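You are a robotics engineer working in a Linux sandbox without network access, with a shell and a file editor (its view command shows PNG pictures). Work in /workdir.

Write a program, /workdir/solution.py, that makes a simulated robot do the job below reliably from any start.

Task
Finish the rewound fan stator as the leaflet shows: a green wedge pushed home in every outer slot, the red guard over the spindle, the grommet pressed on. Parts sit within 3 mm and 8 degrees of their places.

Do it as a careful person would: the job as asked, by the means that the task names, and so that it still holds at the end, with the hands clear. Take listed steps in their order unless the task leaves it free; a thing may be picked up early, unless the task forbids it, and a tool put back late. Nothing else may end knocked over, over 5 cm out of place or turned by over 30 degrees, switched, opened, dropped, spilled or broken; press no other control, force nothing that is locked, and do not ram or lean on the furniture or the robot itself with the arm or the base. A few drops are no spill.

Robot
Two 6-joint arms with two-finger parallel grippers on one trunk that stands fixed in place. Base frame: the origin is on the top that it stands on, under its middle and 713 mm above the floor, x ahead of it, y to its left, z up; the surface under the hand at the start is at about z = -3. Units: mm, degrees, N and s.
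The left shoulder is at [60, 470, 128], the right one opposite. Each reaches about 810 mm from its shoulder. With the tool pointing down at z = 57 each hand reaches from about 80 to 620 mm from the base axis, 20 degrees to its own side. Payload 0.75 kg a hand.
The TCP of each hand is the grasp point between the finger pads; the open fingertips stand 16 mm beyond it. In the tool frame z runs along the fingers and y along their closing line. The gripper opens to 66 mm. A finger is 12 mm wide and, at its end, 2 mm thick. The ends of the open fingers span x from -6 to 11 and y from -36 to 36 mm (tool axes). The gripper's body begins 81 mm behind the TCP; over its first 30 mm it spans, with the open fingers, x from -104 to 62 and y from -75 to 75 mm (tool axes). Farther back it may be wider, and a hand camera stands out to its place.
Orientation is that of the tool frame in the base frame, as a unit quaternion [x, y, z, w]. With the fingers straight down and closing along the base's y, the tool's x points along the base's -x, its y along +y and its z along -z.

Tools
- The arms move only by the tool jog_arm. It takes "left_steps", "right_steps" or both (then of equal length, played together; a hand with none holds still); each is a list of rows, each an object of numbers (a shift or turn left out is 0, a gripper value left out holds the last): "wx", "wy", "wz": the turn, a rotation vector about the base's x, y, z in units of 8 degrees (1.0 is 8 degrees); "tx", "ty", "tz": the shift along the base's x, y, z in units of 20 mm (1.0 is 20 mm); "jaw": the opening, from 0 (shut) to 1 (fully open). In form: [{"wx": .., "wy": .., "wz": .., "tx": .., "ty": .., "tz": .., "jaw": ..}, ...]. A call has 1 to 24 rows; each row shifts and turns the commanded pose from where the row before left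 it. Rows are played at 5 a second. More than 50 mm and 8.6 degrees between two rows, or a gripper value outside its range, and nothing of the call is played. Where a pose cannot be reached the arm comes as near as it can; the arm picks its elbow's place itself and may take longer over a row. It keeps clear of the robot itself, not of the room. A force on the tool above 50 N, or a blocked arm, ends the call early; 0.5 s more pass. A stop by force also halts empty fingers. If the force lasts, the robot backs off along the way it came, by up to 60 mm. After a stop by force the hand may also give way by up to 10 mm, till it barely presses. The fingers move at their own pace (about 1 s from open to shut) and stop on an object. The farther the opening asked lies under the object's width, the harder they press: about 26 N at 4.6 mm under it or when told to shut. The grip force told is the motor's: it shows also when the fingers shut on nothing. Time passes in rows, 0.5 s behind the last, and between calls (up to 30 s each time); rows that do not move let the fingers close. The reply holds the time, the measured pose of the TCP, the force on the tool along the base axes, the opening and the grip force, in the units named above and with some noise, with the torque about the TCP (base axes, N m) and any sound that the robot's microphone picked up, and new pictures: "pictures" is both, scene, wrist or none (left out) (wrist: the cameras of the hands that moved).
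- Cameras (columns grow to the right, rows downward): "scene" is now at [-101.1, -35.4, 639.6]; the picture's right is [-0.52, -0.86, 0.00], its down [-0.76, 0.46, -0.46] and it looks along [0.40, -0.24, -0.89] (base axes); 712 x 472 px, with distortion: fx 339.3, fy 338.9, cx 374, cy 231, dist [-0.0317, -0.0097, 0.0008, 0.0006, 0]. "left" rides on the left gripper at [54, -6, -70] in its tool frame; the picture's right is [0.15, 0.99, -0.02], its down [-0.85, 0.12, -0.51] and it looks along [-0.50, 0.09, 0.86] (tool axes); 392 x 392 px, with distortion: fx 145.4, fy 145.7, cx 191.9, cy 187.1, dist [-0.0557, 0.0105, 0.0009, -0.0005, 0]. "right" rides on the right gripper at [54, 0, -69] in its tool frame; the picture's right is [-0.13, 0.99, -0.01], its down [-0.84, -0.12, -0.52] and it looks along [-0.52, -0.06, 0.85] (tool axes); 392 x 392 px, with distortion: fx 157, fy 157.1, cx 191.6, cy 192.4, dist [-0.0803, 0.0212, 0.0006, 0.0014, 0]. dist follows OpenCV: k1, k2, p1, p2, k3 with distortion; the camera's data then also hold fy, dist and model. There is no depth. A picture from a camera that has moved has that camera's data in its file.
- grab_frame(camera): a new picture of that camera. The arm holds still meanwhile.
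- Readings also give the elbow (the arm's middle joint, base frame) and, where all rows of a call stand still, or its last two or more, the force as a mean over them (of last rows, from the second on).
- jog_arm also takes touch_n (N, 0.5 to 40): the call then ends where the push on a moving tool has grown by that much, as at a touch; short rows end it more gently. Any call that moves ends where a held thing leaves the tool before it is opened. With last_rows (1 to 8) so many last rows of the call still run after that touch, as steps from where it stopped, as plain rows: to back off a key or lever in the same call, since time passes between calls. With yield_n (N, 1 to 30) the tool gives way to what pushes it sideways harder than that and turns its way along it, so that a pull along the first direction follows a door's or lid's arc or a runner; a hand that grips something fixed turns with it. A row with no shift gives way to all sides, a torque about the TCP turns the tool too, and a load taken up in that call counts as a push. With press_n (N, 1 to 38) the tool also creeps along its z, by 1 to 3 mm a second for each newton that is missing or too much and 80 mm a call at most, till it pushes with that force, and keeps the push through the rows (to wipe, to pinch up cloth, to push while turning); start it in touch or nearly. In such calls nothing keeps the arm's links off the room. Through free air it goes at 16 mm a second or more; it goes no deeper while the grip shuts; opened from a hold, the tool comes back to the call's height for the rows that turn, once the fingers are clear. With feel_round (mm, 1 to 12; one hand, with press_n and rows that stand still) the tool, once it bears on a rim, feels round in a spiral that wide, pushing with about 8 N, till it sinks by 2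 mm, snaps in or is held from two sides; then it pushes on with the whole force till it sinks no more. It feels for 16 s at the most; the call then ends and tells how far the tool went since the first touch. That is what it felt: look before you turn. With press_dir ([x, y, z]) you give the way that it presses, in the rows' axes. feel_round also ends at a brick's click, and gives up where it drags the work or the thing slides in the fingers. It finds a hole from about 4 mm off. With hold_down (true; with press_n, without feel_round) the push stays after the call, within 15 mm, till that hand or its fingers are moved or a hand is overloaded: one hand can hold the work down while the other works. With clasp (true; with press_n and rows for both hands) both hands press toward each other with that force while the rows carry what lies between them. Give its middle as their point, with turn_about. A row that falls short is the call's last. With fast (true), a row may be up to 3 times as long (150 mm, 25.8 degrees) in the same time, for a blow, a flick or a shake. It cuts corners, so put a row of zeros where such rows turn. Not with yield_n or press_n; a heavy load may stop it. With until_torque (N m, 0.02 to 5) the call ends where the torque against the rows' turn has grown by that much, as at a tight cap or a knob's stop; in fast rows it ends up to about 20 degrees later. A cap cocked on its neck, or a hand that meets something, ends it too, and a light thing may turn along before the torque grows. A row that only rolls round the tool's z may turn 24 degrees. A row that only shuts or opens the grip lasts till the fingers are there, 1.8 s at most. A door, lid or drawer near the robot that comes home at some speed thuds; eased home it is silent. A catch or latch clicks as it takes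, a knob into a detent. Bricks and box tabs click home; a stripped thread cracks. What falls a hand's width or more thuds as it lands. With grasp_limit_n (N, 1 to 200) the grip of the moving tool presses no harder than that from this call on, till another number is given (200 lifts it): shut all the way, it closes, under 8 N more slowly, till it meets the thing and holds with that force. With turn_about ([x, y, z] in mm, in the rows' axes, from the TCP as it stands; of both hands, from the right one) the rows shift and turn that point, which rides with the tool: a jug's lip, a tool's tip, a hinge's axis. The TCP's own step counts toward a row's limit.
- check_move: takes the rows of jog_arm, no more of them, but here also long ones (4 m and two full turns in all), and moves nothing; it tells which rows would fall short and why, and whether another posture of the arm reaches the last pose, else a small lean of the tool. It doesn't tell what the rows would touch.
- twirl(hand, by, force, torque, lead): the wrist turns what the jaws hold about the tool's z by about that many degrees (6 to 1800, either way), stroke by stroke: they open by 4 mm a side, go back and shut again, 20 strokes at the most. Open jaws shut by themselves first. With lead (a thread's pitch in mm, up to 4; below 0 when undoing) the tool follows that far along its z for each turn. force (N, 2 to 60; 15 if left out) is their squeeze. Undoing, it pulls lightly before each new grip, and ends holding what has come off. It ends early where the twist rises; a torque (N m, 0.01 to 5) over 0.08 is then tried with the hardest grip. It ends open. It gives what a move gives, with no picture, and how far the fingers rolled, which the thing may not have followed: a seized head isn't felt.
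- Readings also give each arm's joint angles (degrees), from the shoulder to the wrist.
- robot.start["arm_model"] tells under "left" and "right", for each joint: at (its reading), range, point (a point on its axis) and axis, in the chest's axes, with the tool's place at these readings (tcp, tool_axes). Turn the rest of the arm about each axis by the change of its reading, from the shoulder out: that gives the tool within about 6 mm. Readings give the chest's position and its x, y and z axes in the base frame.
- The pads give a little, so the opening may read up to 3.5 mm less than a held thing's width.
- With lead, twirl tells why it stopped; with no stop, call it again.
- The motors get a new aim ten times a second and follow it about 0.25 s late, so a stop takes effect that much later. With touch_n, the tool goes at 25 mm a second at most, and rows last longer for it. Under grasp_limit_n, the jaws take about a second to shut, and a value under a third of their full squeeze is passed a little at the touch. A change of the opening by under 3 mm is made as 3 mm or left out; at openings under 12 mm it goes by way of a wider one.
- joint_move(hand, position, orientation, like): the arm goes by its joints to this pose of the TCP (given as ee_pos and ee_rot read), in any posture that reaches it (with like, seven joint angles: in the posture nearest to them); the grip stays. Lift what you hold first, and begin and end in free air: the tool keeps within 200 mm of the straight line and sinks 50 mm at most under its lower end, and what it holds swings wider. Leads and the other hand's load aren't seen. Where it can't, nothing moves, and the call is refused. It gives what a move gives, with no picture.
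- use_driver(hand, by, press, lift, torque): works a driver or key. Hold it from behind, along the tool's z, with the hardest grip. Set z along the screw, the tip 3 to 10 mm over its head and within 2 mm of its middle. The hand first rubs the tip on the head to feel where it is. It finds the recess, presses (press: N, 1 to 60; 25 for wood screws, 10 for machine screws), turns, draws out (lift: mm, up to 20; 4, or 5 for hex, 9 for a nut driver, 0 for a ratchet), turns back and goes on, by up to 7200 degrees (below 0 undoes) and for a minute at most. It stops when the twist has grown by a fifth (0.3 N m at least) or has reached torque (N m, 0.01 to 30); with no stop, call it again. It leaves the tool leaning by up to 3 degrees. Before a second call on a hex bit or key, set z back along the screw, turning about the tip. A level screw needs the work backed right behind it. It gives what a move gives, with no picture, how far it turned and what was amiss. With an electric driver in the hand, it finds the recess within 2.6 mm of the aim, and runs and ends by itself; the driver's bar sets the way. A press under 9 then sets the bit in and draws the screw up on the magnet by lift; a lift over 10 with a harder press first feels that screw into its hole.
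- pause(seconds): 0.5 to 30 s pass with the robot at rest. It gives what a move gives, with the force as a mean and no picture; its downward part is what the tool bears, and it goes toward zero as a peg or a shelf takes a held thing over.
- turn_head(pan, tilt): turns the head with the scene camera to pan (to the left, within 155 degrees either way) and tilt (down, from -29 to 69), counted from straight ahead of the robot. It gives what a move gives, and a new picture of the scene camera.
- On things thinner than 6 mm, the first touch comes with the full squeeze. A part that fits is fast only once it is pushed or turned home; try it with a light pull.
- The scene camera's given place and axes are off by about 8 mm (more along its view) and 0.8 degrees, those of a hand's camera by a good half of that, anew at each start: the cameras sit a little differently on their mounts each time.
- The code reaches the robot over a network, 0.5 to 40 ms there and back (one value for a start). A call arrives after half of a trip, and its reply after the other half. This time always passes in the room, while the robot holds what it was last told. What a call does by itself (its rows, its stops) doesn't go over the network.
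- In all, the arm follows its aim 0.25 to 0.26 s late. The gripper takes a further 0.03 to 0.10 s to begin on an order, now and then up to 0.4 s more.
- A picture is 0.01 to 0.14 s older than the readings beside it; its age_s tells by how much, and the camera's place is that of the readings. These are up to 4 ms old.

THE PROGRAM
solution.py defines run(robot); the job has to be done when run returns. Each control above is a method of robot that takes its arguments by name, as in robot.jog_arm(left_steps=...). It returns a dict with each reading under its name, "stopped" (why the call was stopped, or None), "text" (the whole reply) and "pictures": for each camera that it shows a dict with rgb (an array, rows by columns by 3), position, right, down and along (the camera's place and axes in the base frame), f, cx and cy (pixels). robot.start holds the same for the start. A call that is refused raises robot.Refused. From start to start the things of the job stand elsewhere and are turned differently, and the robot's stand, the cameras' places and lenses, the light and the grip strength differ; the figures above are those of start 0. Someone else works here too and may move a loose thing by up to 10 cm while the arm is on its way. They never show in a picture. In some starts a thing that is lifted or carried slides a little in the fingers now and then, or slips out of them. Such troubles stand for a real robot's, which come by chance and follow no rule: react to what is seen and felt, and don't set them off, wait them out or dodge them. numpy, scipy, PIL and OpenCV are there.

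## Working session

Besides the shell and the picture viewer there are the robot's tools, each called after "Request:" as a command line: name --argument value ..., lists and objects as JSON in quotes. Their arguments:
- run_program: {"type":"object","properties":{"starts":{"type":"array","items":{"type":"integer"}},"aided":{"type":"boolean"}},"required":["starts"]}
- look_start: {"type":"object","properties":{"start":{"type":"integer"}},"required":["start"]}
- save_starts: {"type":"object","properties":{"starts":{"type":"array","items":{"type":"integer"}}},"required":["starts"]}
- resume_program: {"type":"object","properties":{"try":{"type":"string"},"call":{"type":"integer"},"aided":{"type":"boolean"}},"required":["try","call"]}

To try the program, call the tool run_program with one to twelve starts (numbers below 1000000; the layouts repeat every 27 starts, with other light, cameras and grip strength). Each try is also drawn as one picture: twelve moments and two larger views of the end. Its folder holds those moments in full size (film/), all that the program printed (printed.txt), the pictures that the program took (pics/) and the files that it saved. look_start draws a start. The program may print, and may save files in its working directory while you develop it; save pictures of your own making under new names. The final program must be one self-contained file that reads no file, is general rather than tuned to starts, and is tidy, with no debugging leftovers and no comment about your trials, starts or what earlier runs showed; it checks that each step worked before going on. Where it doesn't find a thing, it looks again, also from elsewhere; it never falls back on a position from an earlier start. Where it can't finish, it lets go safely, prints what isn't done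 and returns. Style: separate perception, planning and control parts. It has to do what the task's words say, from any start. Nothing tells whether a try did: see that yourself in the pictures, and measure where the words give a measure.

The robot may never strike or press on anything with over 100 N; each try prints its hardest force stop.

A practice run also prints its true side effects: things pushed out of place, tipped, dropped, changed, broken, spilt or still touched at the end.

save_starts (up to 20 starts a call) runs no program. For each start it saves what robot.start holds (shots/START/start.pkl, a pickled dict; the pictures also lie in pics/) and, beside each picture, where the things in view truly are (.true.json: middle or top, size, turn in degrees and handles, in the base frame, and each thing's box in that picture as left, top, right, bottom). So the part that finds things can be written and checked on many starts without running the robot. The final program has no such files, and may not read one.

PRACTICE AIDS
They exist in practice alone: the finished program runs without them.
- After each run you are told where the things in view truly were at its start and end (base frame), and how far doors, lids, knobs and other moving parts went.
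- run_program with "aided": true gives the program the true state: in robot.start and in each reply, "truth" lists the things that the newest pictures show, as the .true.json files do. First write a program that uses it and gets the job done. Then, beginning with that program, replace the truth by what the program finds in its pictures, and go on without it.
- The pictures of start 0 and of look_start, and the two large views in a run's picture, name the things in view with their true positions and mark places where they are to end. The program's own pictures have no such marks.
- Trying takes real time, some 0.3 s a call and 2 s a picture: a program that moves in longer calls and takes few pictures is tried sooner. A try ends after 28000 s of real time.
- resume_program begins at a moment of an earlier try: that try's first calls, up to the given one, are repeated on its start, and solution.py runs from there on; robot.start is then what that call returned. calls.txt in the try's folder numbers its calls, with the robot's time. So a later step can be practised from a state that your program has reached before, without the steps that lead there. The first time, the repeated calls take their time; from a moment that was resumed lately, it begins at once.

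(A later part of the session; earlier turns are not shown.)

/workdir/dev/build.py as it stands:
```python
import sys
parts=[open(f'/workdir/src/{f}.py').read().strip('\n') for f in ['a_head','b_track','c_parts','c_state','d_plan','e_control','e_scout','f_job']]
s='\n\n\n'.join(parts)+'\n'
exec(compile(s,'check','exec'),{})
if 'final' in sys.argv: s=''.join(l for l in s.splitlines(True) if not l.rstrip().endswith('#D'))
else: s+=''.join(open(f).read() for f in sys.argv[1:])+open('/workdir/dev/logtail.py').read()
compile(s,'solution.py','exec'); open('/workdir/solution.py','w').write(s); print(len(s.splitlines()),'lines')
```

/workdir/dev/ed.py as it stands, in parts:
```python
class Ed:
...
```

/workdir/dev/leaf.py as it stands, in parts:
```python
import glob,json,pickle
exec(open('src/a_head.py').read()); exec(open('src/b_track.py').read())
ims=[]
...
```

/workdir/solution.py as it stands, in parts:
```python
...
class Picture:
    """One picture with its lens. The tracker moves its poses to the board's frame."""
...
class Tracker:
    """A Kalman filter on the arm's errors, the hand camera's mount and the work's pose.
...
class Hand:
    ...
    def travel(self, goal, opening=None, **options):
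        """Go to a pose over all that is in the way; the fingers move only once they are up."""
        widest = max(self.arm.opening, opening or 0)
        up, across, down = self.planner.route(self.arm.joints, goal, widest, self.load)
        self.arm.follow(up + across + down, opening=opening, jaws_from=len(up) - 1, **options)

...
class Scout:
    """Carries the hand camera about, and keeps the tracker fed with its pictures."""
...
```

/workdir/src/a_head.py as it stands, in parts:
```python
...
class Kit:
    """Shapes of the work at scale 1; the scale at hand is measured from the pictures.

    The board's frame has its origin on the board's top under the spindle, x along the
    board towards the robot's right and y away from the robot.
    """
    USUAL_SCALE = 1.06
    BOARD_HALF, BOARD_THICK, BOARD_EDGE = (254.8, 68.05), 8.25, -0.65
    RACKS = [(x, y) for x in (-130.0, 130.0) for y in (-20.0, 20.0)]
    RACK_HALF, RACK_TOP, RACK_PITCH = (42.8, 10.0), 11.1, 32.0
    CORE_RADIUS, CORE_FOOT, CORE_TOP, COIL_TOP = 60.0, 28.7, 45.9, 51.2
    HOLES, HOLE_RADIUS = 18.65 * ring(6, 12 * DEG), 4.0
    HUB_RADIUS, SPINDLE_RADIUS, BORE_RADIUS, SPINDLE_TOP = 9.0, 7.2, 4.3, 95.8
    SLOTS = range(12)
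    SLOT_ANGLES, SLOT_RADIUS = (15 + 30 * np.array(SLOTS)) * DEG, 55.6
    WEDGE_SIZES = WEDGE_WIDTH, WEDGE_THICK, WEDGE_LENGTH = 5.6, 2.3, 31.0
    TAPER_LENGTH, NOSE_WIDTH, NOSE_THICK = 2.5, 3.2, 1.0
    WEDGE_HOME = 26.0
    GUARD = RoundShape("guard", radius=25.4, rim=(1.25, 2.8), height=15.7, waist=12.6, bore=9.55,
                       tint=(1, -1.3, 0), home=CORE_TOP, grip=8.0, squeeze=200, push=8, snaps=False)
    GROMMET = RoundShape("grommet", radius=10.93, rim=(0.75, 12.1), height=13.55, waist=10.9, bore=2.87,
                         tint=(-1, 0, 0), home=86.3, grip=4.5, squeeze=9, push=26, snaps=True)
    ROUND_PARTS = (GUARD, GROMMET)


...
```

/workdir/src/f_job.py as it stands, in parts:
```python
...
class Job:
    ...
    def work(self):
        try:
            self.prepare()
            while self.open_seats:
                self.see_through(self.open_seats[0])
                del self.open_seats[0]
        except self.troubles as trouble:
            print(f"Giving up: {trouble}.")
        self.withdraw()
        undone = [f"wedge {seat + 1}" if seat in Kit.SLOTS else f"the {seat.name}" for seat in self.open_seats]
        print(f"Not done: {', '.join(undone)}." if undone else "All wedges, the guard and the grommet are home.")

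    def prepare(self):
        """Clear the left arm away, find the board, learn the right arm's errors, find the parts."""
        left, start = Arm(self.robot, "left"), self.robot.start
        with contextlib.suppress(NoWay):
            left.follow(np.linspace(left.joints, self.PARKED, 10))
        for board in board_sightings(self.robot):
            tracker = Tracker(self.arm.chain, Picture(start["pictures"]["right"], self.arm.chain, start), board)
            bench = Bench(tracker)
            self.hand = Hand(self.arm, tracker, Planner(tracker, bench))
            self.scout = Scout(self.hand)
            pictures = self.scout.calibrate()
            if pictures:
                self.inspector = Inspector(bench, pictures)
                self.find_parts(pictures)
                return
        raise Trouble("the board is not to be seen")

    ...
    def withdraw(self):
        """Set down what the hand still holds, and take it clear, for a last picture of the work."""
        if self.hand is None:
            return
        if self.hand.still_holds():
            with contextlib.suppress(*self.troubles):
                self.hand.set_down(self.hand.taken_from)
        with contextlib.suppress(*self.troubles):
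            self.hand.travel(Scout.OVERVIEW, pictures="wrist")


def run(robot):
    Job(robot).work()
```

```bash
cd /workdir && cat src/e_control.py src/e_scout.py
```

```text
# ======================================================================================
# Control
# ======================================================================================

Push = collections.namedtuple("Push", "short snapped")


class Arm:
    """One arm, steered joint by joint so that sag and friction can be allowed for."""
    STIFFNESS = np.array([43.0, 265.0, 227.0, 78.0, 37.0, 10.4]) * 1e3
    MOST_ROWS, ROW, GRAIN = 24, np.repeat([20.0, 8 * DEG], 3), np.repeat([0.1, 0.01 * DEG], 3)

    def __init__(self, robot, side):
        self.robot, self.side, self.chain = robot, side, Chain(robot.start, side)
        self.learned, self.snaps = np.zeros((2, 6)), 0
        self._note(robot.start)
        self.command, self.sent = self.joints, self.chain.forward(self.joints)

    def _note(self, reading):
        self.reading, self.joints = reading, self.chain.joints_of(reading)
        self.opening = reading[self.side + "_opening"]
        heard = reading["text"].partition("heard:")[2]
        self.snaps += "snap" in heard or "click" in heard

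    def pin_command(self):
        """Restate the commanded pose, so that errors don't add up over many relative rows."""
        self.sent[:3, 3] = self.sent[:3, 3].round(1)
        with contextlib.suppress(self.robot.Refused):
            self._note(self.robot.joint_move(
                hand=self.side, position=self.sent[:3, 3].tolist(),
                orientation=Rotation.from_matrix(self.sent[:3, :3]).as_quat().tolist(),
                like=list(self.reading[self.side + "_joint angles"])))

    def lead(self, joints, ways):
        """How far the command must lead joints that go up (1), down (-1) or stay (0)."""
        load = self.chain.gravity(joints)[1]
        middle = np.array([0, -0.3 - 0.165 * load, -0.2, 0, 0, 0]) * DEG
        half = np.array([0.15, 0.42 + 0.095 * load, 0.38, 0.15, 0.25, 0.17]) * DEG
        low, high = middle - half + self.learned[0], middle + half + self.learned[1]
        return (high + low) / 2 + ways * np.maximum(high - low, 0) / 2

    def _rows_to(self, goal):
        """Rows in the robot's own resolution; what rounding leaves over goes into the next."""
        rows, way = [], difference(goal, self.sent) / self.ROW
        for left in range(1 + int(max(np.linalg.norm(way[:3]) / 2.4, np.linalg.norm(way[3:]) / 1.05)), 0, -1):
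            step = np.round(difference(goal, self.sent) / left / self.GRAIN) * self.GRAIN
            self.sent = pose(self.sent[:3, 3] + step[:3], turn(step[3:]) @ self.sent[:3, :3])
            rows.append(dict(zip(("tx", "ty", "tz", "wx", "wy", "wz"), (step / self.ROW).tolist())))
        return rows

    def _fall_short(self):
        """The robot held the arm back, so the commanded pose is unknown until it is restated."""
        self.command = self.joints + self.lead(self.joints, 0)
        self.sent = self.chain.forward(self.command)
        self.pin_command()
        raise NoWay("the arm has fallen short of a pose")

    def send(self, commands, opening=None, jaws_from=0, rests=2, **options):
        """Play joint commands, one a row, and let the arm come to rest."""
        rows = [row for command in commands for row in self._rows_to(self.chain.forward(command))]
        rows += [{"tx": 0.0}] * rests
        if opening is not None:
            rows[jaws_from] = dict(rows[jaws_from], jaw=float(np.clip(opening / Fingers.FULL_OPENING, 0, 1)))
        while rows:
            batch, rows = rows[:self.MOST_ROWS], rows[self.MOST_ROWS:]
            self._note(self.robot.jog_arm(**{self.side + "_steps": batch}, **({} if rows else options)))
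            if self.reading["stopped"]:
                self.command, self.sent = self.joints, self.chain.forward(self.joints)
                raise Stopped(self.reading["stopped"])
            if "out of reach" in self.reading["text"]:
                self._fall_short()
        if len(commands):
            self.command = commands[-1]

    def follow(self, path, **options):
        """Move along joint readings, easing into the last, and learn from the miss there."""
        path = [self.joints, *path]
        path = [later for earlier, later in zip(path, path[1:]) if np.abs(later - earlier).max() > 1e-4]
        path = [self.joints] * 2 + path
        path[-1:] = [path[-1] + rest * (path[-2] - path[-1]) for rest in (0.4, 0.1, 0)]
        steps = np.diff(path[1:], axis=0)
        ways = np.sign(steps) * (np.abs(steps) > 0.02 * np.abs(steps).max(1, keepdims=True))
        self.send([joints + self.lead(joints, way) for joints, way in zip(path[2:], ways)], **options)
        if np.abs(path[-1] - self.joints).max() > 3 * DEG:
            self._fall_short()
        swept = (path[-1] - path[-min(len(path), 6)]) * ways[-1] > 1 * DEG
        say('   follow', ways[-1] * swept, (path[-1] - self.joints) / DEG)  #D
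        self.learn(path[-1], ways[-1] * swept, 0.15)

    def learn(self, goal, ways, rate):
        miss = rate * np.clip(goal - self.joints, -0.5 * DEG, 0.5 * DEG)
        self.learned = np.clip(self.learned + miss * [ways < 0, ways > 0], -0.5 * DEG, 0.5 * DEG)

    def shift(self, step, rows=2):
        """Move some joints a little, while the others go slack."""
        goal = self.joints + step
        self.send(np.linspace(self.command, goal + self.lead(goal, np.sign(step)), rows + 1)[1:])

    def relax(self):
        """Take the tension out of the joints, where they stand."""
        self.shift(np.zeros(6), rows=4)


class Hand:
    """The working arm, moved by true poses in the board's frame."""
    JUMP = np.array([0.17, 0.0, 0.3, 0.42, 0.3, 0.4]) * DEG
    SHOULDER = np.eye(6)[1]
    SUBSETS = np.array(list(itertools.product((0, 1), (1,), *[(0, 1)] * 4)))

    def __init__(self, arm, tracker, planner):
        self.arm, self.tracker, self.planner = arm, tracker, planner
        self.held = self.held_outline = self.taken_from = None

    @property
    def pose(self):
        return self.tracker.tool(self.arm.joints)

    @property
    def load(self):
        """Points on the outside of the held part, in the tool's frame."""
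        return NO_LOAD if self.held is None else apply(self.held, self.held_outline)

    def picture(self):
        if self.arm.side not in self.arm.reading["pictures"]:
            self.arm.send([], rests=1, pictures="wrist")
        picture = Picture(self.arm.reading["pictures"][self.arm.side], self.arm.chain, self.arm.reading)
        picture.load = self.load
        self.tracker.place(picture)
        return picture

    def take(self, held, outline):
        """Note a part's pose in the tool's frame, and points on its outside in its own."""
        self.held, self.held_outline, self.taken_from = held, outline, self.pose @ held

    def still_holds(self):
        """Whether a part is in the fingers; one that has left them is forgotten."""
        if self.arm.opening < Fingers.EMPTY:
            self.held = None
        return self.held is not None

    def check_grip(self):
        if not self.still_holds():
            raise Trouble("a part has left the fingers")

    def let_go(self, opening, height, **options):
        """Open the fingers without straining on the part, and rise from it."""
        self.arm.relax()
        self.set_jaws(opening)
        self.held = None
        self.lift(height, **options)

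    def set_down(self, place, **options):
        """Set the held part down gently, and leave it."""
        goal = place @ inverse(self.held)
        self.travel(raised(goal, 24))
        self.reach(raised(goal, 13), within=1.0)
        self.push(goal, Fingers.TIP, force=0.5, most_force=3)
        self.let_go(self.arm.opening + 10, 26, **options)

    def travel(self, goal, opening=None, **options):
        """Go to a pose over all that is in the way; the fingers move only once they are up."""
        widest = max(self.arm.opening, opening or 0)
        up, across, down = self.planner.route(self.arm.joints, goal, widest, self.load)
        self.arm.follow(up + across + down, opening=opening, jaws_from=len(up) - 1, **options)

    def slide(self, goal, stride, **options):
        self.arm.follow(self.planner.line(self.pose, goal, stride), **options)

    def lift(self, height, stride=4.0, **options):
        self.slide(raised(self.pose, height), stride, **options)

    def set_jaws(self, opening, squeeze=Fingers.FULL_SQUEEZE):
        self.arm.send([], opening=opening, rests=4, grasp_limit_n=squeeze)

    def miss(self, goal, point):
        """Shift of a point of the tool, and turn, still needed to be at the goal (base axes)."""
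        board = self.tracker.board
        return difference(board @ goal @ pose(point), board @ self.pose @ pose(point))

    def over(self, goal, point, height):
        """The pose from which lowering the shoulder alone brings the point down to the goal."""
        joints = self.planner.within_reach(goal)
        rise = self.arm.chain.jacobian(joints, point)[2, 1]
        return self.tracker.tool(joints + self.SHOULDER * height / rise)

    def aim(self, goal, point, within):
        """Set the joints so that lowering the shoulder alone lands the point at the goal.

        Sticky joints move in jumps, so the few are chosen whose jumps add up best.
        """
        weights = 1 / np.r_[0.2, 0.2, 0.02, [0.8 * DEG] * 3]
        for attempt in range(10):
            slopes = self.arm.chain.jacobian(self.arm.joints, point) * weights[:, None]
            wanted, choices = self.miss(goal, point) * weights, []
            off = np.hypot(*((wanted - slopes[:, 1] * wanted[2] / slopes[2, 1]) / weights)[:2])
            say('   aim', round(off, 2))  #D
            if off < within * (1 + 0.08 * attempt):
                return
            if off > 8:
                raise Trouble("the hand is far from where it was sent")
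            for used in self.SUBSETS[1:]:
                step = np.linalg.lstsq(slopes * used, wanted, rcond=None)[0]
                step = np.sign(step) * np.maximum(np.abs(step), self.JUMP) * used
                scatter = ((0.3 * slopes * self.JUMP * used) ** 2).sum()
                choices.append((((wanted - slopes @ step) ** 2).sum() + scatter, step))
            step = min(choices, key=lambda choice: choice[0])[1] * (1 - self.SHOULDER)
            before = self.arm.joints
            self.arm.shift(step - 0.2 * self.JUMP * np.sign(step))
            self.arm.learn(before + step, np.sign(step), 0.2)
            say('   shift', step / DEG, (self.arm.joints - before) / DEG)  #D

    def lower(self, goal, point, tries=1):
        """Lower the point to the goal's height by the shoulder alone, which keeps the aim."""
        for attempt in range(tries):
            drop = self.miss(goal, point)[2]
            step = self.SHOULDER * drop / self.arm.chain.jacobian(self.arm.joints, point)[2, 1]
            if drop > -0.6:
                return
            if attempt:
                self.arm.send(np.linspace(self.arm.command, self.arm.command + step, 4)[1:])
            else:
                self.arm.shift(step, rows=4 + int(-drop / 1.5))

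    def reach(self, goal, within):
        """Bring the fingertips down to the goal from just above it."""
        for attempt in range(4):
            self.slide(self.over(goal, Fingers.TIP, 8), 3.0)
            self.aim(goal, Fingers.TIP, within)
            self.lower(raised(goal, 0.2), Fingers.TIP, tries=5)
            miss = self.miss(goal, Fingers.TIP)
            say('  reached', miss[:3])  #D
            if max(np.hypot(*miss[:2]), abs(miss[2])) < within + 1 + 0.3 * attempt:
                return
        raise Trouble("the hand doesn't come to rest where it should")

    def press(self, goal, point, force):
        """Head for a goal just below, leaning on the point with this much force (N) to spare."""
        joints = self.planner.within_reach(goal)
        slopes = self.arm.chain.jacobian(joints, point)
        ways = np.clip(np.linalg.solve(slopes, -np.eye(6)[2]) / (0.02 * DEG), -1, 1)
        far = np.abs(joints - self.arm.joints) > 0.6 * DEG
        ways[far] = np.sign(joints - self.arm.joints)[far]
        command = joints + self.arm.lead(joints, ways) - force * slopes[2] / Arm.STIFFNESS
        self.arm.send(np.linspace(self.arm.command, command, 4)[1:])

    def push(self, goal, point, force, most_force, stride=1.6):
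        """Push straight down to the goal, harder only while the point stalls, until a snap.

        Returns how far short of the goal it ended and whether something snapped home.
        """
        goal = pose(apply(goal, point), self.pose[:3, :3]) @ pose(-point)
        short, snaps = -self.miss(goal, point)[2], self.arm.snaps
        for _ in range(120):
            if short < 0.5 or force > most_force or np.hypot(*self.miss(goal, point)[:2]) > 7:
                break
            try:
                self.press(raised(goal, max(short - stride, -0.5)), point, force)
            except Stopped:
                most_force = 0
            before, short = short, -self.miss(goal, point)[2]
            say('   push', round(force, 1), self.miss(goal, point)[:3], self.arm.reading['right_mean force'], self.arm.opening)  #D
            if self.arm.snaps > snaps:
                return Push(short, True)
            if before - short < 0.6:
                force += min(1.0 + 0.15 * force, 3.0)
            elif before - short > stride + 0.6:
                force *= 0.6
        return Push(short, False)

    def enter(self, mouth, point, most_force):
        """Aim a point at an opening and feed it in lightly. On the rim it backs off and gives False."""
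        self.aim(mouth, point, within=0.55)
        self.lower(raised(mouth, -0.7), point)
        say('  lowered', self.miss(mouth, point)[:3])  #D
        entered = self.push(raised(mouth, -6), point, 0.5, most_force).short < 2
        if not entered:
            say(' RIM', self.miss(mouth, point)[:3])  #D
            self.lift(16, stride=3.0)
        return entered
def board_sightings(robot):
    """Rough poses of the board from the scene camera, the head turning on for each further one."""
    workspace, yaws = (280, -100, 5), np.arange(-135, -44, 2.5) * DEG
    for gaze in (None, (-30, 55), (0, 55), (-55, 55), (-30, 65)):
        reading = robot.turn_head(pan=gaze[0], tilt=gaze[1]) if gaze else robot.grab_frame(camera="scene")
        picture = Picture(reading["pictures"]["scene"])
        score, x, y, yaw = search_board(picture, workspace, 300, yaws, Kit.USUAL_SCALE)
        if score > 0.45:
            yield x, y, workspace[2], yaw


class Scout:
    """Carries the hand camera about, and keeps the tracker fed with its pictures."""
    # Places of the fingertips over the board, with the tool's yaw and lean in degrees.
    VIEWS = [(0, 10, 200, 90, 0), (30, 0, 160, 180, 0), (140, 20, 155, 110, 0), (150, 15, 90, 90, 0),
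             (185, 25, 95, 125, 10), (150, -10, 100, 65, -10), (-120, 10, 160, 210, 0),
             (-150, 15, 90, 90, 0), (-175, 25, 100, 135, -10), (-150, 30, 100, 65, 10),
             (0, 50, 160, 90, 0)]
    WIDE_VIEWS = [(-250, 20, 130, 120, 0), (-220, -50, 140, 100, 0), (-130, -70, 130, 70, 0),
                  (-40, -80, 140, 110, 0), (40, -90, 140, 70, 0), (110, -80, 130, 120, 0),
                  (200, -60, 140, 90, 0), (270, 0, 130, 120, 0)]
    STATOR_VIEWS = [(-20, 30, 140, 90, 0), (-50, 10, 140, 150, 0), (0, -40, 140, 90, 0), (50, 0, 140, 120, 0)]
    OVERVIEW = tool_at((0, 20, 175), 90 * DEG)

    def __init__(self, hand):
        self.hand, self.tracker = hand, hand.tracker

    def tour(self, views):
        """A picture from each of the views that the hand can get to."""
        for *place, yaw, lean in views:
            opening = None if self.hand.still_holds() else Fingers.FULL_OPENING
            with contextlib.suppress(NoWay):
                self.hand.travel(tool_at(place, yaw * DEG, lean * DEG), opening, pictures="wrist")
                yield self.hand.picture()

    def calibrate(self):
        """Go over the board for the first time. Returns the pictures, if they match the work."""
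        self.hand.arm.pin_command()
        self.hand.arm.robot.tag = 'survey'  #D
        pictures, misses = [], 0
        for picture in self.tour(self.VIEWS):
            pictures.append(picture)
            misses += not self.tracker.catch(picture)
            if misses >= 3:
                return []
        self.hand.arm.robot.tag = ''  #D
        matched = self.tracker.revise(pictures)
        if len(matched) < len(self.VIEWS) - 3 or not self.tracker.absorb_fingers(pictures):
            return []
        for picture in matched:
            self.tracker.absorb(picture, reaches=(2, 2))
        return matched

    def look(self):
        """A picture from where the hand is, matched to the work."""
        picture = self.hand.picture()
        self.tracker.loosen(0.15, 0.05 * DEG, 0.5 * DEG)
        if not self.tracker.absorb(picture, fewest=0):
            say('LOST', picture.quality)  #D
            raise Trouble("the work is not where it was")
        self.tracker.follow_stator(picture)
        say('  look', picture.quality, self.tracker.state[20:23], self.tracker.state[25:27], self.tracker.state[[23, 27]] / DEG)  #D
        return picture

    def close_in(self):
        """Pictures of what lies under the fingers, from here and from closer by."""
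        pictures = [self.hand.picture()]
        self.tracker.absorb(pictures[0], fewest=0)
        for _ in range(2):
            self.hand.lift(-7, pictures="wrist")
            pictures.append(self.hand.picture())
        return pictures

    def survey(self, views):
        """Pictures from several places, allowing for the work having been moved."""
        pictures = []
        for picture in self.tour(views):
            if not self.tracker.absorb(picture):
                self.tracker.loosen(20, 4 * DEG, 4 * DEG)
                if not self.tracker.catch(picture):
                    continue
            self.tracker.follow_stator(picture)
            pictures.append(picture)
        if len(pictures) < 3:
            raise Trouble("the work is not to be seen")
        return pictures
```

```bash
cd /workdir && cat > /tmp/e1.py <<'EOF'
exec(open('/workdir/dev/ed.py').read())
e=Ed('a_head.py')
e("RACK_HALF, RACK_TOP, RACK_PITCH = (42.8, 10.0), 11.1, 32.0","RACK_HALF, RACK_TOP = (42.8, 10.0), 11.1")
e=Ed('f_job.py')
e('''        self.withdraw()
        undone = [f"wedge {seat + 1}" if seat in Kit.SLOTS else f"the {seat.name}" for seat in self.open_seats]
        print(f"Not done: {', '.join(undone)}." if undone else "All wedges, the guard and the grommet are home.")
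''','''        self.withdraw()
        self.report()
''')
e('''            tracker = Tracker(self.arm.chain, Picture(start["pictures"]["right"], self.arm.chain, start), board)
''','''            first_picture = Picture(start["pictures"]["right"], self.arm.chain, start)
            tracker = Tracker(self.arm.chain, first_picture, board)
''')
e('''            self.hand.travel(Scout.OVERVIEW, pictures="wrist")
''','''            self.hand.travel(Scout.OVERVIEW, pictures="wrist")

    def report(self):
        names = [f"wedge {seat + 1}" if seat in Kit.SLOTS else f"the {seat.name}" for seat in self.open_seats]
        print(f"Not done: {', '.join(names)}." if names else "The wedges, guard and grommet are all home.")
''')
EOF
python /tmp/e1.py && python dev/build.py final && python dev/lint.py; awk 'length>110' solution.py; cat dev/logtail.py; cat dev/sum.py; cat dev/ver.py
```

```text
2014 lines
once: []
measure unused set() undefined {'RESTING'}
work unused set() undefined {'trouble'}
see_through unused set() undefined {'trouble'}
attrs: ['NamedTuple', 'Refused', 'T', '_replace', 'align_vectors', 'all', 'any', 'append', 'argmax', 'argmin', 'as_matrix', 'as_quat', 'as_rotvec', 'astype', 'bore', 'copy', 'cost', 'edges', 'extend', 'from_matrix', 'from_quat', 'get', 'grab_frame', 'grip', 'height', 'home', 'items', 'jog_arm', 'join', 'joint_move', 'lru_cache', 'max', 'mean', 'min', 'name', 'namedtuple', 'partition', 'pop', 'prod', 'product', 'radius', 'ravel', 'repeat', 'reshape', 'rim', 'round', 'setdefault', 'share', 'short', 'snapped', 'sort', 'squeeze', 'start', 'sum', 'suppress', 'tint', 'tolist', 'turn_head', 'waist']


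import pickle as _pickle
_OUT = open('out.txt', 'w')
def say(*a): print(len(_LOG[0].items) - 1, *a, file=_OUT, flush=True)
class _Log:
    def __init__(s, robot):
        s.r = robot; s.items = [('start', {}, robot.start)]; s.tag = ''
        s.Refused = robot.Refused; s.start = robot.start; s.notes = []
    def __getattr__(s, n):
        f = getattr(s.r, n)
        def g(**k):
            import sys
            out = f(**k); fr = sys._getframe(1); names = []
            while fr is not None and fr.f_code.co_name != 'run':
                names.append(fr.f_code.co_name); fr = fr.f_back
            out['tag'] = s.tag; out['stack'] = names[::-1]
            out['state'] = _TR[0].state.copy() if _TR else None
            if _TR and out.get('pictures'): out['cov'] = _TR[0].covariance.copy()
            s.items.append((n, k, out))
            if out.get('stopped'): say('STOPPED', out['stopped'])
            if 'heard' in out['text'] and 'snap' not in out['text']: say('HEARD', out['text'].partition('heard')[2])
            return out
        return g
_TR = []; _LOG = []
_init = Tracker.__init__
def _tinit(self, *a, **k):
    _init(self, *a, **k); _TR[:] = [self]
Tracker.__init__ = _tinit
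_run = run
def run(robot):
    np.set_printoptions(precision=2, suppress=True, linewidth=200, legacy='1.25')
    r = _Log(robot); _LOG[:] = [r]
    try:
        _run(r)
    finally:
        _pickle.dump(r.items, open('log.pkl', 'wb'))
import sys,glob,re,numpy as np
for r in sorted(glob.glob(f'runs/{sys.argv[1]}_*'),key=lambda r:int(r.split('start')[1])):
    T=open(r+'/out.txt').read().splitlines(); g=lambda k:[l for l in T if k in l]
    vec=lambda l:np.array(re.findall(r'\[([^\]]*)\]',l)[-1].split(),float)
    low=[np.hypot(*vec(l)[:2]) for l in g(' lowered')] or [0]
    P=[l.split() for l in g(' pushed')]
    yaw=[vec(l)[1] for l in g(' look')] or [0]
    print(r[5:],'t',g('STEP')[-1].split()[2:] if g('STEP') else '','low %.1f/%.1f'%(np.mean(low),max(low)),'rim',[l.split()[0] for l in g(' RIM')],'pushed',' '.join(p[2]+('' if p[3]=='True' else '!') for p in P),'yaw',yaw[-1])
    for l in T:
        if re.search('TROUBLE|STOPPED|HEARD|LOST|pressed|NOTE',l): print('     ',l[:150])
import sys,glob,pickle,numpy as np
for r in sorted(glob.glob(f'runs/{sys.argv[1]}_*')):
    L=pickle.load(open(r+'/log.pkl','rb')); S={}; R={}; st=None
    for n,k,o in L:
        T=o.get('truth') or []
        st=next((t for t in T if 'rewound' in t['name']),st)
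        for t in T:
            d=np.array(t['centre'])-st['centre']
            if 'green' in t['name'] and np.hypot(*d[:2])<66: S[int(((np.degrees(np.arctan2(d[1],d[0]))-st['yaw'])%360)//30)]=(d[2],t['tilt'])
            if 'guard' in t['name'] or 'grommet' in t['name']: R[t['name'][-7:]]=(d.astype(int).tolist(),t['tilt'])
    z=[v[0] for v in S.values()]; print(r[5:],len(S),min(z),max(z),max(v[1] for v in S.values()),R)
```

```bash
cd /workdir && cat src/d_plan.py src/c_parts.py
```

```text
# ======================================================================================
# Planning
# ======================================================================================

UPSIDE_DOWN = np.diag([-1.0, 1.0, -1.0])
Grasp = collections.namedtuple("Grasp", "cost tool opening")


def tool_at(tip, yaw, pitch=0.0, roll=0.0):
    """Pose of a tool with its fingertips at a place, leaning from straight down."""
    axes = turn(Z_AXIS * yaw) @ UPSIDE_DOWN @ turn(X_AXIS * roll) @ turn(Y_AXIS * pitch)
    return pose(tip, axes) @ pose(-Fingers.TIP)


def both_ways(*amounts):
    """Zero, and then each amount with either sign."""
    return [0] + [sign * amount for amount in amounts for sign in (1, -1)]


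@functools.lru_cache(maxsize=64)
def hand_outline(opening):
    """Points on the outside of fingers, gripper, camera and wrist, in the tool's frame."""
    def frame(xs, ys, z, spacing):
        x, y = (np.linspace(*span, 2 + int((span[1] - span[0]) / spacing)) for span in (xs, ys))
        return [(a, b, z) for a in x for b in y if a in xs or b in ys]

    finger = []
    for rise in np.r_[0:30:3, 30:97:6]:
        outer = 1.7 + 0.46 * rise if rise < 50 else 42
        finger += frame((-1.5 - 0.36 * min(rise, 60), 8.5 + (0.19 if rise < 50 else 0.3) * rise),
                        (0, outer), Fingers.TIP[2] - rise, 4 + rise / 6)
    body = frame((-104, 62), (-75, 75), -81, 25) + frame((-104, 62), (-75, 75), -111, 40)
    body += frame((-60, 30), (-40, 40), -81, 25) + frame((-50, 50), (-50, 50), -200, 50)
    body += frame((35, 75), (-22, 22), -60, 22)
    return np.vstack([Fingers.placed(finger, 1, opening), Fingers.placed(finger, -1, opening), body])


class Planner:
    """Chooses grasps, ways of holding a part over its seat, and routes."""
    RISE, STRIDE, ROUTE_ROOM, GRASP_ROOM = 12.0, 30.0, 10.0, 3.5
    WEDGE_GRIP, OVERHANG, LEDGE_LEAN = 5.0, 11.5, 40 * DEG

    def __init__(self, tracker, bench):
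        self.tracker, self.bench, self.chain = tracker, bench, tracker.chain

    def room(self, tool, opening, load=NO_LOAD, except_for=None):
        """Least gap round the hand and its load, less what a slight lean could take of it."""
        points = np.vstack([hand_outline(round(opening)), load])
        allowance = 0.04 * np.maximum(Fingers.TIP[2] - points[:, 2], 0)
        return (self.bench.gaps(apply(tool, points), except_for) - allowance).min()

    def best(self, options, except_for=None):
        """The reachable grasp that is cheapest once tight spots count too."""
        best = Grasp(np.inf, None, None)
        for grasp in sorted(options, key=lambda option: option.cost):
            if grasp.cost >= best.cost:
                break
            room = min(self.room(raised(grasp.tool, height), grasp.opening, except_for=except_for)
                       for height in (0, 12))
            cost = grasp.cost + 2 * max(self.GRASP_ROOM - room, 0) ** 2
            joints = self.tracker.joints_for(grasp.tool) if cost < best.cost and room > -3 else None
            if joints is not None:
                spare = np.abs(joints[:, None] - self.chain.limits).min() / DEG
                cost += 0.2 * abs(joints[5]) + (max(12 - spare, 0) / 6) ** 2
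                cost += (max(50 - joints[2] / DEG, 0) / 8) ** 2 + (max(joints[2] / DEG - 148, 0) / 4) ** 2
                if cost < best.cost:
                    best = grasp._replace(cost=cost)
                    info = cost, room, joints / DEG  #D
        if best.tool is None:
            raise NoWay("no pose of the hand is both clear and within reach")
        if len(options) > 1: say('  best', *np.round(info[:2], 1), info[2], best.opening, best.tool[:3, 2])  #D
        return best

    def grasp_standing_wedge(self, wedge):
        """By the faces of its head. One that stands free may be squared up by the fingers."""
        tip = apply(wedge, Z_AXIS * (Kit.WEDGE_LENGTH * self.tracker.scale - self.WEDGE_GRIP))
        free = self.bench.stands_free(wedge)
        options = []
        for flip, skew, pitch, roll, opening in itertools.product(
                (0, 180), both_ways(15, 30, 45) if free else (0,), both_ways(6, 12, 20),
                both_ways(3, 6, 10, 15), (12, 9)):
            cost = (skew / 14) ** 2 + (pitch / 6) ** 2 + (roll / (4 if free else 1.5)) ** 2
            tool = tool_at(tip, heading(wedge[:3, 0]) + (flip + skew) * DEG, pitch * DEG, roll * DEG)
            options.append(Grasp(cost + (12 - opening) / 3, tool, opening))
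        return self.best(options, wedge)

    def grasp_fallen_wedge(self, wedge):
        """By its sides or, in a narrow spot, its ends. The fingers feel their way down from here."""
        length, options = Kit.WEDGE_LENGTH * self.tracker.scale, []
        for flip, aside, pitch, roll in itertools.product(
                (0, np.pi), both_ways(9), both_ways(8, 16, 24), both_ways(5)):
            cost = (aside / 8) ** 2 + (pitch / 8) ** 2 + (roll / 3) ** 2
            tip = apply(wedge, Z_AXIS * (length / 2 + aside)) + 2.5 * Z_AXIS
            yaw = heading(wedge[:3, 2]) + flip
            tool = tool_at(tip, yaw, pitch * DEG, roll * DEG)
            options += [Grasp(cost, tool, 16), Grasp(cost + 1.7, tool, 11)]
            if aside == roll == 0:
                options.append(Grasp(cost + 6, tool_at(tip, yaw + np.pi / 2, pitch * DEG), length + 7))
        return self.best(options, wedge)

    def grasp_overhanging_wedge(self, wedge):
        """By the head of a wedge that lies on the ledge, the hand leaning back from it."""
        tip = apply(wedge, Z_AXIS * (Kit.WEDGE_LENGTH * self.tracker.scale - 6)) - Z_AXIS
        return Grasp(0, tool_at(tip, heading(-wedge[:3, 2]), -self.LEDGE_LEAN), 14)

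    def ledge(self, held, opening):
        """A place on the board's near edge where the held wedge can lie with its head overhanging."""
        scale, choices = self.tracker.scale, []
        length = Kit.WEDGE_LENGTH * scale
        for x, along in itertools.product(range(-90, 181, 30), ring(24, -105 * DEG)[:4]):
            edge = np.array([x, -Kit.BOARD_HALF[1], Kit.WEDGE_THICK / 2]) * scale
            place = rod_pose(edge - along * (length / 2 - self.OVERHANG), along, length)
            with contextlib.suppress(NoWay):
                laying = self.best([Grasp(0, raised(place @ inverse(held), 4), opening + 10)])
                taking = self.best([self.grasp_overhanging_wedge(place)])
                choices.append((laying.cost + taking.cost, place))
        if not choices:
            raise NoWay("there is no place to lay a fallen wedge")
        return min(choices, key=lambda choice: choice[0])[1]

    def next_wedge(self):
        """The wedge to take next, and how. Those that could topple go first, fallen ones last."""
        wedges = sorted(self.bench.loose_wedges,
                        key=lambda each: (not self.bench.stands_free(each), -each[0, 3]))
        for standing, plan in ((True, self.grasp_standing_wedge), (False, self.grasp_fallen_wedge)):
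            choices = []
            for wedge in (each for each in wedges if is_upright(each) == standing):
                with contextlib.suppress(NoWay):
                    choices.append((wedge, plan(wedge)))
                    if choices[-1][1].cost < 2:
                        break
            if choices:
                return min(choices, key=lambda choice: choice[1].cost)
        raise Trouble("no wedge is seen where it can be taken")

    def grasp_round_part(self, shape, part):
        """By its waist; the hand leans only where the reach demands it."""
        tip = apply(part, Z_AXIS * shape.grip * self.tracker.scale)
        opening = 2 * shape.waist * self.tracker.scale + 12
        return self.best([Grasp((pitch / 10) ** 2, tool_at(tip, yaw * DEG, pitch * DEG), opening)
                          for yaw in range(0, 360, 15) for pitch in range(-40, 41, 5)], part)

    def present(self, seat, held, yaws, opening):
        """The seat, turned by whichever of the yaws suits the hand best for holding a part there."""
        seats = [raised(seat @ flat_pose(0, 0, 0, yaw), 10) for yaw in yaws]
        return raised(self.best([Grasp(0, each @ inverse(held), opening) for each in seats]).tool @ held, -10)

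    def touch(self, place, yaws, opening):
        """Pose of the tool with its fingertips on a place."""
        tips = inverse(tool_at((0, 0, 0), 0))
        return self.present(place, tips, yaws, opening) @ inverse(tips)

    def within_reach(self, tool):
        """Joints for a pose, leaning the tool outward about its fingertips as far as needed."""
        tip = apply(tool, Fingers.TIP)
        axis = unit(np.cross(tip - apply(inverse(self.tracker.board), self.chain.points[0]), Z_AXIS))
        for lean in np.arange(0, 50, 1.5) * DEG:
            joints = self.tracker.joints_for(pose(tip, turn(axis * lean) @ tool[:3, :3]) @ pose(-Fingers.TIP))
            if joints is not None:
                return joints
        raise NoWay("a place is out of the arm's reach")

    def line(self, start, goal, stride):
        """Joints that take the fingertips from one pose to another on a straight line."""
        start, goal = start @ pose(Fingers.TIP), goal @ pose(Fingers.TIP)
        way = difference(goal, start)
        count = 1 + int(max(np.linalg.norm(way[:3]) / stride, np.linalg.norm(way[3:]) / (5 * DEG)))
        return [self.within_reach(pose(start[:3, 3] + part * way[:3], turn(part * way[3:]) @ start[:3, :3])
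                                  @ pose(-Fingers.TIP)) for part in np.arange(1, count + 1) / count]

    def route(self, joints, goal, opening, load):
        """Joints that lead up as far as needed, across, and down to the goal."""
        start, best_room, best = self.tracker.tool(joints), -10.0, None
        for height in max(start[2, 3], goal[2, 3]) + self.RISE * np.arange(16):
            first, last = (raised(end, height - end[2, 3]) for end in (start, goal))
            ends = self.within_reach(first), self.within_reach(last)
            count = 1 + int(max(distance(first, last) / self.STRIDE,
                                np.abs(ends[1] - ends[0]).max() / (7 * DEG)))
            room = min(self.room(self.tracker.tool(each), opening, load)
                       for each in np.linspace(*ends, 3 * count + 1))
            if room > best_room + 1:
                best_room, best = room, (first, np.linspace(*ends, count + 1), last)
            if best_room >= min(self.ROUTE_ROOM, 2.0 * count - 4):
                break
        if best is None:
            raise NoWay("there is no clear way for the hand")
        first, across, last = best
        say('  route', round(best_room, 1), round(first[2, 3]))  #D
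        return self.line(start, first, self.RISE), list(across), self.line(last, goal, self.RISE)
# ======================================================================================
# Perception: the loose parts
# ======================================================================================

def in_sight(picture, points, scale, margin=0.0):
    """Which points neither the work nor a finger hides."""
    clear = picture.finger_gap(points) > margin
    clear |= apply(inverse(picture.tool), points)[:, 2] < Fingers.TIP[2]
    return clear & ~behind_work(picture.eye / scale, points / scale)


def likest(results):
    """Of several (pose, likeness), the one that fits the pictures best."""
    return max(results, key=lambda result: result[1], default=(None, 0.0))


def green_axis(pictures, scale):
    """Weights of red, green and blue that cancel on wood and on white in this light."""
    points = scale * np.array([(x + along, 2.8 * y, 0.5) for x, y in Kit.RACKS for along in (-16, 16)])
    wood = []
    for picture in pictures:
        pixels = picture.project(points)
        column, row = pixels[picture.frames(pixels) & in_sight(picture, points, scale, 3)].astype(int).T
        wood.extend(picture.rgb[row, column])
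    colours = np.vstack([picture.rgb[::3, ::3].reshape(-1, 3) for picture in pictures])
    colours = colours[colours.max(1) < 240]
    white = colours[colours.min(1) >= np.percentile(colours.min(1), 85)]
    axis = np.cross(np.median(unit(white), 0), np.median(unit(np.array(wood)), 0))
    return (axis / axis[1]).astype(np.float32)


class WedgeSkin:
    """Small patches that cover a wedge.

    A wedge's frame has its origin at the nose, x along the width and z towards the head.
    """

    def __init__(self, scale, spacing=0.7):
        corners = np.array([(1, 1, 2), (-1, 1, 2), (-1, -1, 2), (1, -1, 2)]) / 2 * scale
        nose = corners * (Kit.NOSE_WIDTH, Kit.NOSE_THICK, 0)
        neck = corners * (Kit.WEDGE_WIDTH, Kit.WEDGE_THICK, Kit.TAPER_LENGTH)
        head = corners * (Kit.WEDGE_WIDTH, Kit.WEDGE_THICK, Kit.WEDGE_LENGTH)
        faces = [(4, *head), (5, *nose[::-1])]
        faces += [(k, low[k - 1], low[k], high[k], high[k - 1])
                  for k in range(4) for low, high in ((nose, neck), (neck, head))]
        patches, numbers = [], []
        for number, a, b, c, d in faces:
            across, up = (2 + int(np.linalg.norm(edge) / spacing) for edge in (c - d, d - a))
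            grid = np.linspace(np.linspace(a, b, across), np.linspace(d, c, across), up)
            quads = np.stack([grid[:-1, :-1], grid[:-1, 1:], grid[1:, 1:], grid[1:, :-1]])
            patches.append(quads.reshape(4, -1, 3))
            numbers += [number] * patches[-1].shape[1]
        self.length = Kit.WEDGE_LENGTH * scale
        self.patches = np.hstack(patches)
        self.centres = self.patches.mean(0)
        height = self.centres[:, 2] / self.length - 0.5
        self.shadings = np.c_[np.ones(len(numbers)), 2 * height, 4 * height ** 2, np.eye(6)[numbers]]


class WedgeSketch:
    """A wedge drawn into a window of one picture, with free shading, for comparing."""

    def __init__(self, skin, picture, wedge, others, scale, blur, haze):
        self.skin, self.picture, self.blur = skin, picture, np.hypot(blur, haze)
        corners = picture.project(apply(wedge, skin.patches))
        first, second = corners[2] - corners[0], corners[3] - corners[1]
        areas = (first[:, 1] * second[:, 0] - first[:, 0] * second[:, 1]) / 2
        self.shown = ((areas > 0) & picture.frames(corners[0], 4)
                      & in_sight(picture, apply(wedge, skin.centres), scale))
        self.areas = areas[self.shown]
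        self.usable = self.areas.sum() > 6
        if not self.usable:
            return
        pixels, margin = corners[0][self.shown], 2 + 2.5 * self.blur
        self.corner = np.maximum(pixels.min(0) - margin, 0).astype(int)
        self.size = np.minimum(pixels.max(0) + margin + 2, picture.size).astype(int) - self.corner
        grid = np.stack(np.meshgrid(*map(np.arange, self.size)), -1).reshape(-1, 2) + self.corner
        green = cv2.GaussianBlur(picture.green, (0, 0), haze) if haze else picture.green
        self.free = np.ones(len(grid), bool)
        for other in others:
            points = apply(other, skin.centres[::3])
            spots = picture.project(points)
            near = ((spots > self.corner - 3) & (spots < self.corner + self.size + 3)).all(1)
            if near.any():
                spots = spots[near & in_sight(picture, points, scale)]
                self.free &= self._splat(spots, np.ones((len(spots), 1)))[:, 0] < 0.02
        self.seen = green[grid[self.free, 1], grid[self.free, 0]]
        self.layers = self.draw(wedge, skin.shadings)
        self.usable = self.layers[:, 0].sum() > 6

    def _splat(self, pixels, amounts):
        local = np.clip(pixels - self.corner, 0, self.size - 1.001)
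        whole, count = local.astype(int), amounts.shape[1]
        image = np.zeros((*self.size[::-1], count))
        for step in itertools.product((0, 1), repeat=2):
            share = (1 - np.abs(local - whole - step)).prod(1)
            np.add.at(image, (whole[:, 1] + step[1], whole[:, 0] + step[0]), share[:, None] * amounts)
        return cv2.GaussianBlur(image, (0, 0), self.blur).reshape(-1, count)

    def draw(self, wedge, shadings):
        pixels = self.picture.project(apply(wedge, self.skin.centres[self.shown]))
        return self._splat(pixels, shadings[self.shown] * self.areas[:, None])[self.free]

    def compare(self, trials):
        """The misfit, its change under each trial pose, and the share of the green explained."""
        layers, seen = self.layers, self.seen
        restraint = 0.15 * np.linalg.norm(layers[:, 0]) * np.eye(layers.shape[1])[1:]
        system, padding = np.vstack([layers, restraint]), np.zeros(len(restraint))
        solver = np.linalg.pinv(system)
        tones = solver @ np.r_[seen, padding]
        drawn = layers @ tones
        strength = drawn.sum() / layers[:, 0].sum()
        shading = (self.skin.shadings @ tones)[:, None]
        slopes = np.array([np.r_[self.draw(trial, shading)[:, 0] - drawn, padding] for trial in trials]).T
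        slopes -= system @ (solver @ slopes)
        misfit = np.r_[seen, padding] - system @ tones
        floor = 2.0 ** 2 * len(seen)
        noise = 3 * np.sqrt((misfit @ misfit + floor) / len(seen))
        likeness = (seen @ seen - misfit @ misfit) / (seen @ seen + 0.25 * floor) * (strength > 6)
        return misfit / noise, slopes / noise, likeness


class WedgeFinder:
    """Finds wedges by their green, and measures them by drawing them into the pictures."""
    STANDING = np.array([3, 3, 0.2, 0.3 * DEG, 0.3 * DEG, 40 * DEG])
    FALLEN = np.array([3, 3, 5, 15 * DEG, 15 * DEG, 20 * DEG])
    ON_FACE = np.array([3, 0.2, 4, 0.3 * DEG, 15 * DEG, 1 * DEG])
    ON_EDGE = np.array([0.2, 3, 4, 15 * DEG, 0.3 * DEG, 1 * DEG])
    FAINT = 5.0

    def __init__(self, scale, pictures):
        self.scale, self.skin, self.blur = scale, WedgeSkin(scale), 1.1
        self.green_axis = green_axis(pictures, scale)

    def _develop(self, pictures):
        for picture in pictures:
            if picture.green is None:
                unclipped = 2 * (248 - picture.rgb[..., 0])
                green = np.maximum(np.minimum(picture.rgb @ self.green_axis, unclipped), 0)
                picture.green = cv2.morphologyEx(green, cv2.MORPH_TOPHAT, np.ones((25, 25)))

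    def measure(self, pictures, guess, spread, others=(), hazes=(2, 1, 0, 0, 0), pivot=None):
        """The pose near the guess that fits the pictures best, and how well (0 to 1)."""
        self._develop(pictures)
        pivot = Z_AXIS * self.skin.length / 2 if pivot is None else pivot
        twist, likeness = np.zeros(6), 0.0
        for haze in hazes:
            wedge = nudged(guess, twist * spread, pivot)
            trials = [nudged(guess, (twist + step) * spread, pivot) for step in 0.01 * np.eye(6)]
            sketches = [WedgeSketch(self.skin, picture, wedge, others, self.scale, self.blur, haze)
                        for picture in pictures]
            results = [sketch.compare(trials) for sketch in sketches if sketch.usable]
            if not results:
                return wedge, 0.0
            misfits, slopes, likenesses = zip(*results)
            misfit, slopes = np.concatenate(misfits), np.vstack(slopes) / 0.01
            twist += np.linalg.solve(slopes.T @ slopes + np.eye(6), slopes.T @ misfit - twist)
            likeness = np.mean(likenesses)
        return nudged(guess, twist * spread, pivot), likeness

    def measure_fallen(self, pictures, guess, others):
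        """As measure, for a wedge that lies or leans and may do so either way round."""
        middle, along = apply(guess, Z_AXIS * self.skin.length / 2), guess[:3, 2]
        ground = ground_height(*middle[:2] / self.scale) * self.scale
        lies = [(middle[2], 0, self.FALLEN)]
        if middle[2] < ground + Kit.WEDGE_WIDTH:
            along = unit(along * (1, 1, 0))
            lies = [(ground + Kit.WEDGE_THICK / 2, 0, self.ON_FACE),
                    (ground + Kit.WEDGE_WIDTH / 2, np.pi / 2, self.ON_EDGE)]
        results = []
        for (height, spin, spread), way in itertools.product(lies, (along, -along)):
            lying = rod_pose(np.r_[middle[:2], height], way, self.skin.length) @ flat_pose(0, 0, 0, spin)
            results.append(self.measure(pictures, lying, spread, others))
        say(' fallen', [(r[0][:3, 3].round(), round(r[1], 4)) for r in results])  #D
        return likest(results)

    def _green_space(self, pictures):
        """Points of a millimetre grid that look green from wherever they are seen, and how green."""
        points = []
        for picture in pictures:
            ridge = picture.green > np.maximum(2 * self.FAINT, 0.7 * ndimage.maximum_filter(picture.green, 5))
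            rays = picture.rays(np.argwhere(ridge)[:, ::-1])
            rays = rays[rays[:, 2] < -0.5]
            depths = (np.arange(-9.0, 76) - picture.eye[2]) / rays[:, 2:]
            points.append((picture.eye + depths[..., None] * rays[:, None]).reshape(-1, 3))
        points = np.unique(np.round(np.vstack(points)), axis=0)
        x, y, z = points.T / self.scale
        ground = ground_height(x, y)
        points = points[(z > ground) & (z < ground + np.where(ground < 0, 12, Kit.WEDGE_LENGTH + 3))
                        & (y < 95) & (y > -220) & (np.abs(x) < 380)]
        hits, misses, pallor = np.zeros((3, len(points)))
        for picture in pictures:
            pixels = picture.project(points)
            framed, strength = picture.frames(pixels), sample(picture.green, pixels)
            green = framed & (strength > self.FAINT)
            hits += green
            pallor[green] += 1 / strength[green]
            misses[framed & ~green] += in_sight(picture, points[framed & ~green], self.scale, 2)
            points, hits, misses, pallor = (each[misses <= 2] for each in (points, hits, misses, pallor))
        sure = hits >= 3 + 3 * misses
        return points[sure], hits[sure] / pallor[sure]

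    def _guesses(self, cloud):
        """Likely poses, with their spread, of a wedge that fills a cloud of points."""
        middle = cloud.mean(0)
        along = np.linalg.svd(cloud - middle, full_matrices=False)[2][0]
        floor = min(0.0, ground_height(*middle[:2] / self.scale)) * self.scale
        head = cloud[np.abs(cloud[:, 2] - floor - self.skin.length + 6) < 4]
        guesses = []
        if len(head) > 20:
            guesses += [(flat_pose(*head.mean(0)[:2], floor, yaw * DEG), self.STANDING)
                        for yaw in (90, 30, 150)]
        if abs(along[2]) < 0.96 or not guesses:
            guesses += [(rod_pose(middle, way * along, self.skin.length), self.FALLEN) for way in (1, -1)]
        return guesses

    def _clouds(self, pictures, known):
        """The cores of the green regions apart from the known wedges, the greenest first."""
        points, green = self._green_space(pictures)
        for wedge in known:
            apart = gap_to_rod(points, wedge, self.skin.length + 8) > 5
            points, green = points[apart], green[apart]
        if not len(points):
            return []
        cells = tuple((points - points.min(0)).astype(int).T)
        space = np.zeros(np.ptp(points, axis=0).astype(int) + 1, np.float32)
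        space[cells] = green
        labels = ndimage.label(space > 0.45 * ndimage.maximum_filter(space, 13), np.ones((3, 3, 3)))[0][cells]
        regions = [labels == label for label in np.flatnonzero(np.bincount(labels) > 60) if label]
        regions.sort(key=lambda region: -np.percentile(green[region], 80))
        return [points[region] for region in regions]

    def find_all(self, pictures, known=()):
        """Poses of the wedges that the pictures show, other than the known ones."""
        self._develop(pictures)
        missing = len(Kit.SLOTS) - len(known)
        guesses = [self._guesses(cloud) for cloud in self._clouds(pictures, known)[:missing + 6]]
        rough, found = [options[0][0] for options in guesses[:missing]], []
        for number, options in enumerate(guesses):
            others = [*known, *found, *rough[number + 1:]]
            results = [(*self.measure(pictures, guess, spread, others), spread is self.STANDING)
                       for guess, spread in options]
            wedge, likeness, _ = max(results, key=lambda result: result[1] + 0.05 * result[2])
            say('cloud', round(likeness, 2), wedge[:3, 3], wedge[:3, 2], wedge[:3, 1])  #D
            if likeness > 0.62:
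                found.append(wedge)
            if len(found) == missing:
                break
        return found


class RoundFinder:
    """Finds the guard or the grommet by its round outline and the bore in its top.

    Such a part's frame has its origin in the middle of its underside.
    """
    RESTING = np.array([4, 4, 1.0, 2 * DEG, 2 * DEG, 0])

    def __init__(self, shape, scale):
        self.shape, self.scale = shape, scale
        around = ring(36)
        self.points = scale * np.vstack([shape.radius * around + shape.rim[0] * Z_AXIS,
                                         shape.radius * around + shape.rim[1] * Z_AXIS,
                                         shape.bore * around[::2] + shape.height * Z_AXIS])
        self.outward = np.vstack([around, around, -around[::2]])
        self.sides = np.repeat([1, -1, 0], [36, 36, 18])

    def _edges(self, picture, part, reach):
        """For outline points in sight: their numbers, the edges found, normals, how many were due."""
        points, outward = apply(part, self.points), self.outward @ part[:3, :3].T
        pixels = picture.project(points)
        due = ((self.sides * ((picture.eye - points) * outward).sum(1) >= 0) & picture.frames(pixels, 5)
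               & (picture.finger_gap(points) > 1 + 0.5 * reach))
        due &= (self.sides == 0) | in_sight(picture, points + Z_AXIS, self.scale)
        index = np.flatnonzero(due)
        normals = picture.normals(points[index], outward[index], part[:3, 2])
        pixels, bore = pixels[index], self.sides[index] == 0
        found, clear = find_steps(picture.rgb @ self.shape.tint, pixels, normals, reach)
        found[bore], clear[bore] = find_steps(picture.rgb[..., 0] * 2, pixels[bore], normals[bore], reach)
        return index[clear], found[clear], normals[clear], len(index)

    def measure(self, pictures, guess, spread=RESTING, reaches=(8, 5, 3, 2, 2)):
        """The pose near the guess that fits the pictures best, and how well (0 to 1)."""
        pivot = Z_AXIS * self.scale * 0.7 * self.shape.height
        unknowns = np.zeros(8)

        def misfit(trial):
            points = apply(nudged(guess, trial[:6] * spread, pivot), self.points)
            bloom = 0.3 * np.where(self.sides == 0, *trial[6:])
            return np.concatenate([((found - picture.project(points[index])) * normals).sum(1) - bloom[index]
                                   for picture, (index, found, normals, _) in zip(pictures, edges)])

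        for reach in reaches:
            part = nudged(guess, unknowns[:6] * spread, pivot)
            edges = [self._edges(picture, part, reach) for picture in pictures]
            unknowns, _ = robust_step(misfit, unknowns, np.zeros(8), np.eye(8), 0.3 * reach)
        fitting = (np.abs(misfit(unknowns)) < 1.0).sum()
        return nudged(guess, unknowns[:6] * spread, pivot), fitting / max(12, sum(edge[3] for edge in edges))

    def _likely_places(self, pictures, count):
        """Places where the pictures agree on a patch of the part's tint and size."""
        cell, places = 2.0, []
        x, y = np.meshgrid(np.arange(-400, 400, cell), np.arange(-240, 130, cell))
        radius = self.shape.radius * self.scale / cell
        inside, outside = (np.round(ring(12)[:, :2] * far).astype(int) for far in (0.7 * radius, radius + 3))
        support = ndimage.maximum_filter(ground_height(x / self.scale, y / self.scale), int(radius))
        for level in np.unique(support):
            height = (level + np.mean(self.shape.rim)) * self.scale
            points = np.c_[x.ravel(), y.ravel(), np.full(x.size, height)]
            votes, voters = np.zeros(x.shape), np.full(x.shape, 12.0)
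            for picture in pictures:
                pixels = picture.project(points)
                seen = (picture.frames(pixels) & (picture.finger_gap(points) > 2)
                        & (unit(picture.eye - points)[:, 2] > 0.7)).reshape(x.shape)
                plan = sample(picture.rgb @ self.shape.tint, pixels).reshape(x.shape)
                for inner, outer in zip(inside, outside):
                    both = np.roll(seen, inner, (0, 1)) & np.roll(seen, outer, (0, 1))
                    contrast = np.roll(plan, inner, (0, 1)) - np.roll(plan, outer, (0, 1))
                    votes += both * np.clip(contrast / 25, -1, 1)
                    voters += both
            score = votes / voters * (support == level)
            peaks = (score == ndimage.maximum_filter(score, 9)) & (score > 0.25)
            places += zip(score[peaks], x[peaks], y[peaks], itertools.repeat(level * self.scale))
        return [place[1:] for place in sorted(places, reverse=True)[:count]]

    def find(self, pictures):
        """The part's pose, or None."""
        results = [self.measure(pictures, pose(place)) for place in self._likely_places(pictures, 4)]
        part, likeness = likest(results)
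        say(self.shape.name, [(r[0][:3, 3], round(r[1], 2)) for r in results])  #D
        return part if likeness > 0.55 else None
```

```bash
cd /workdir && python dev/build.py
```

```text
2088 lines
```

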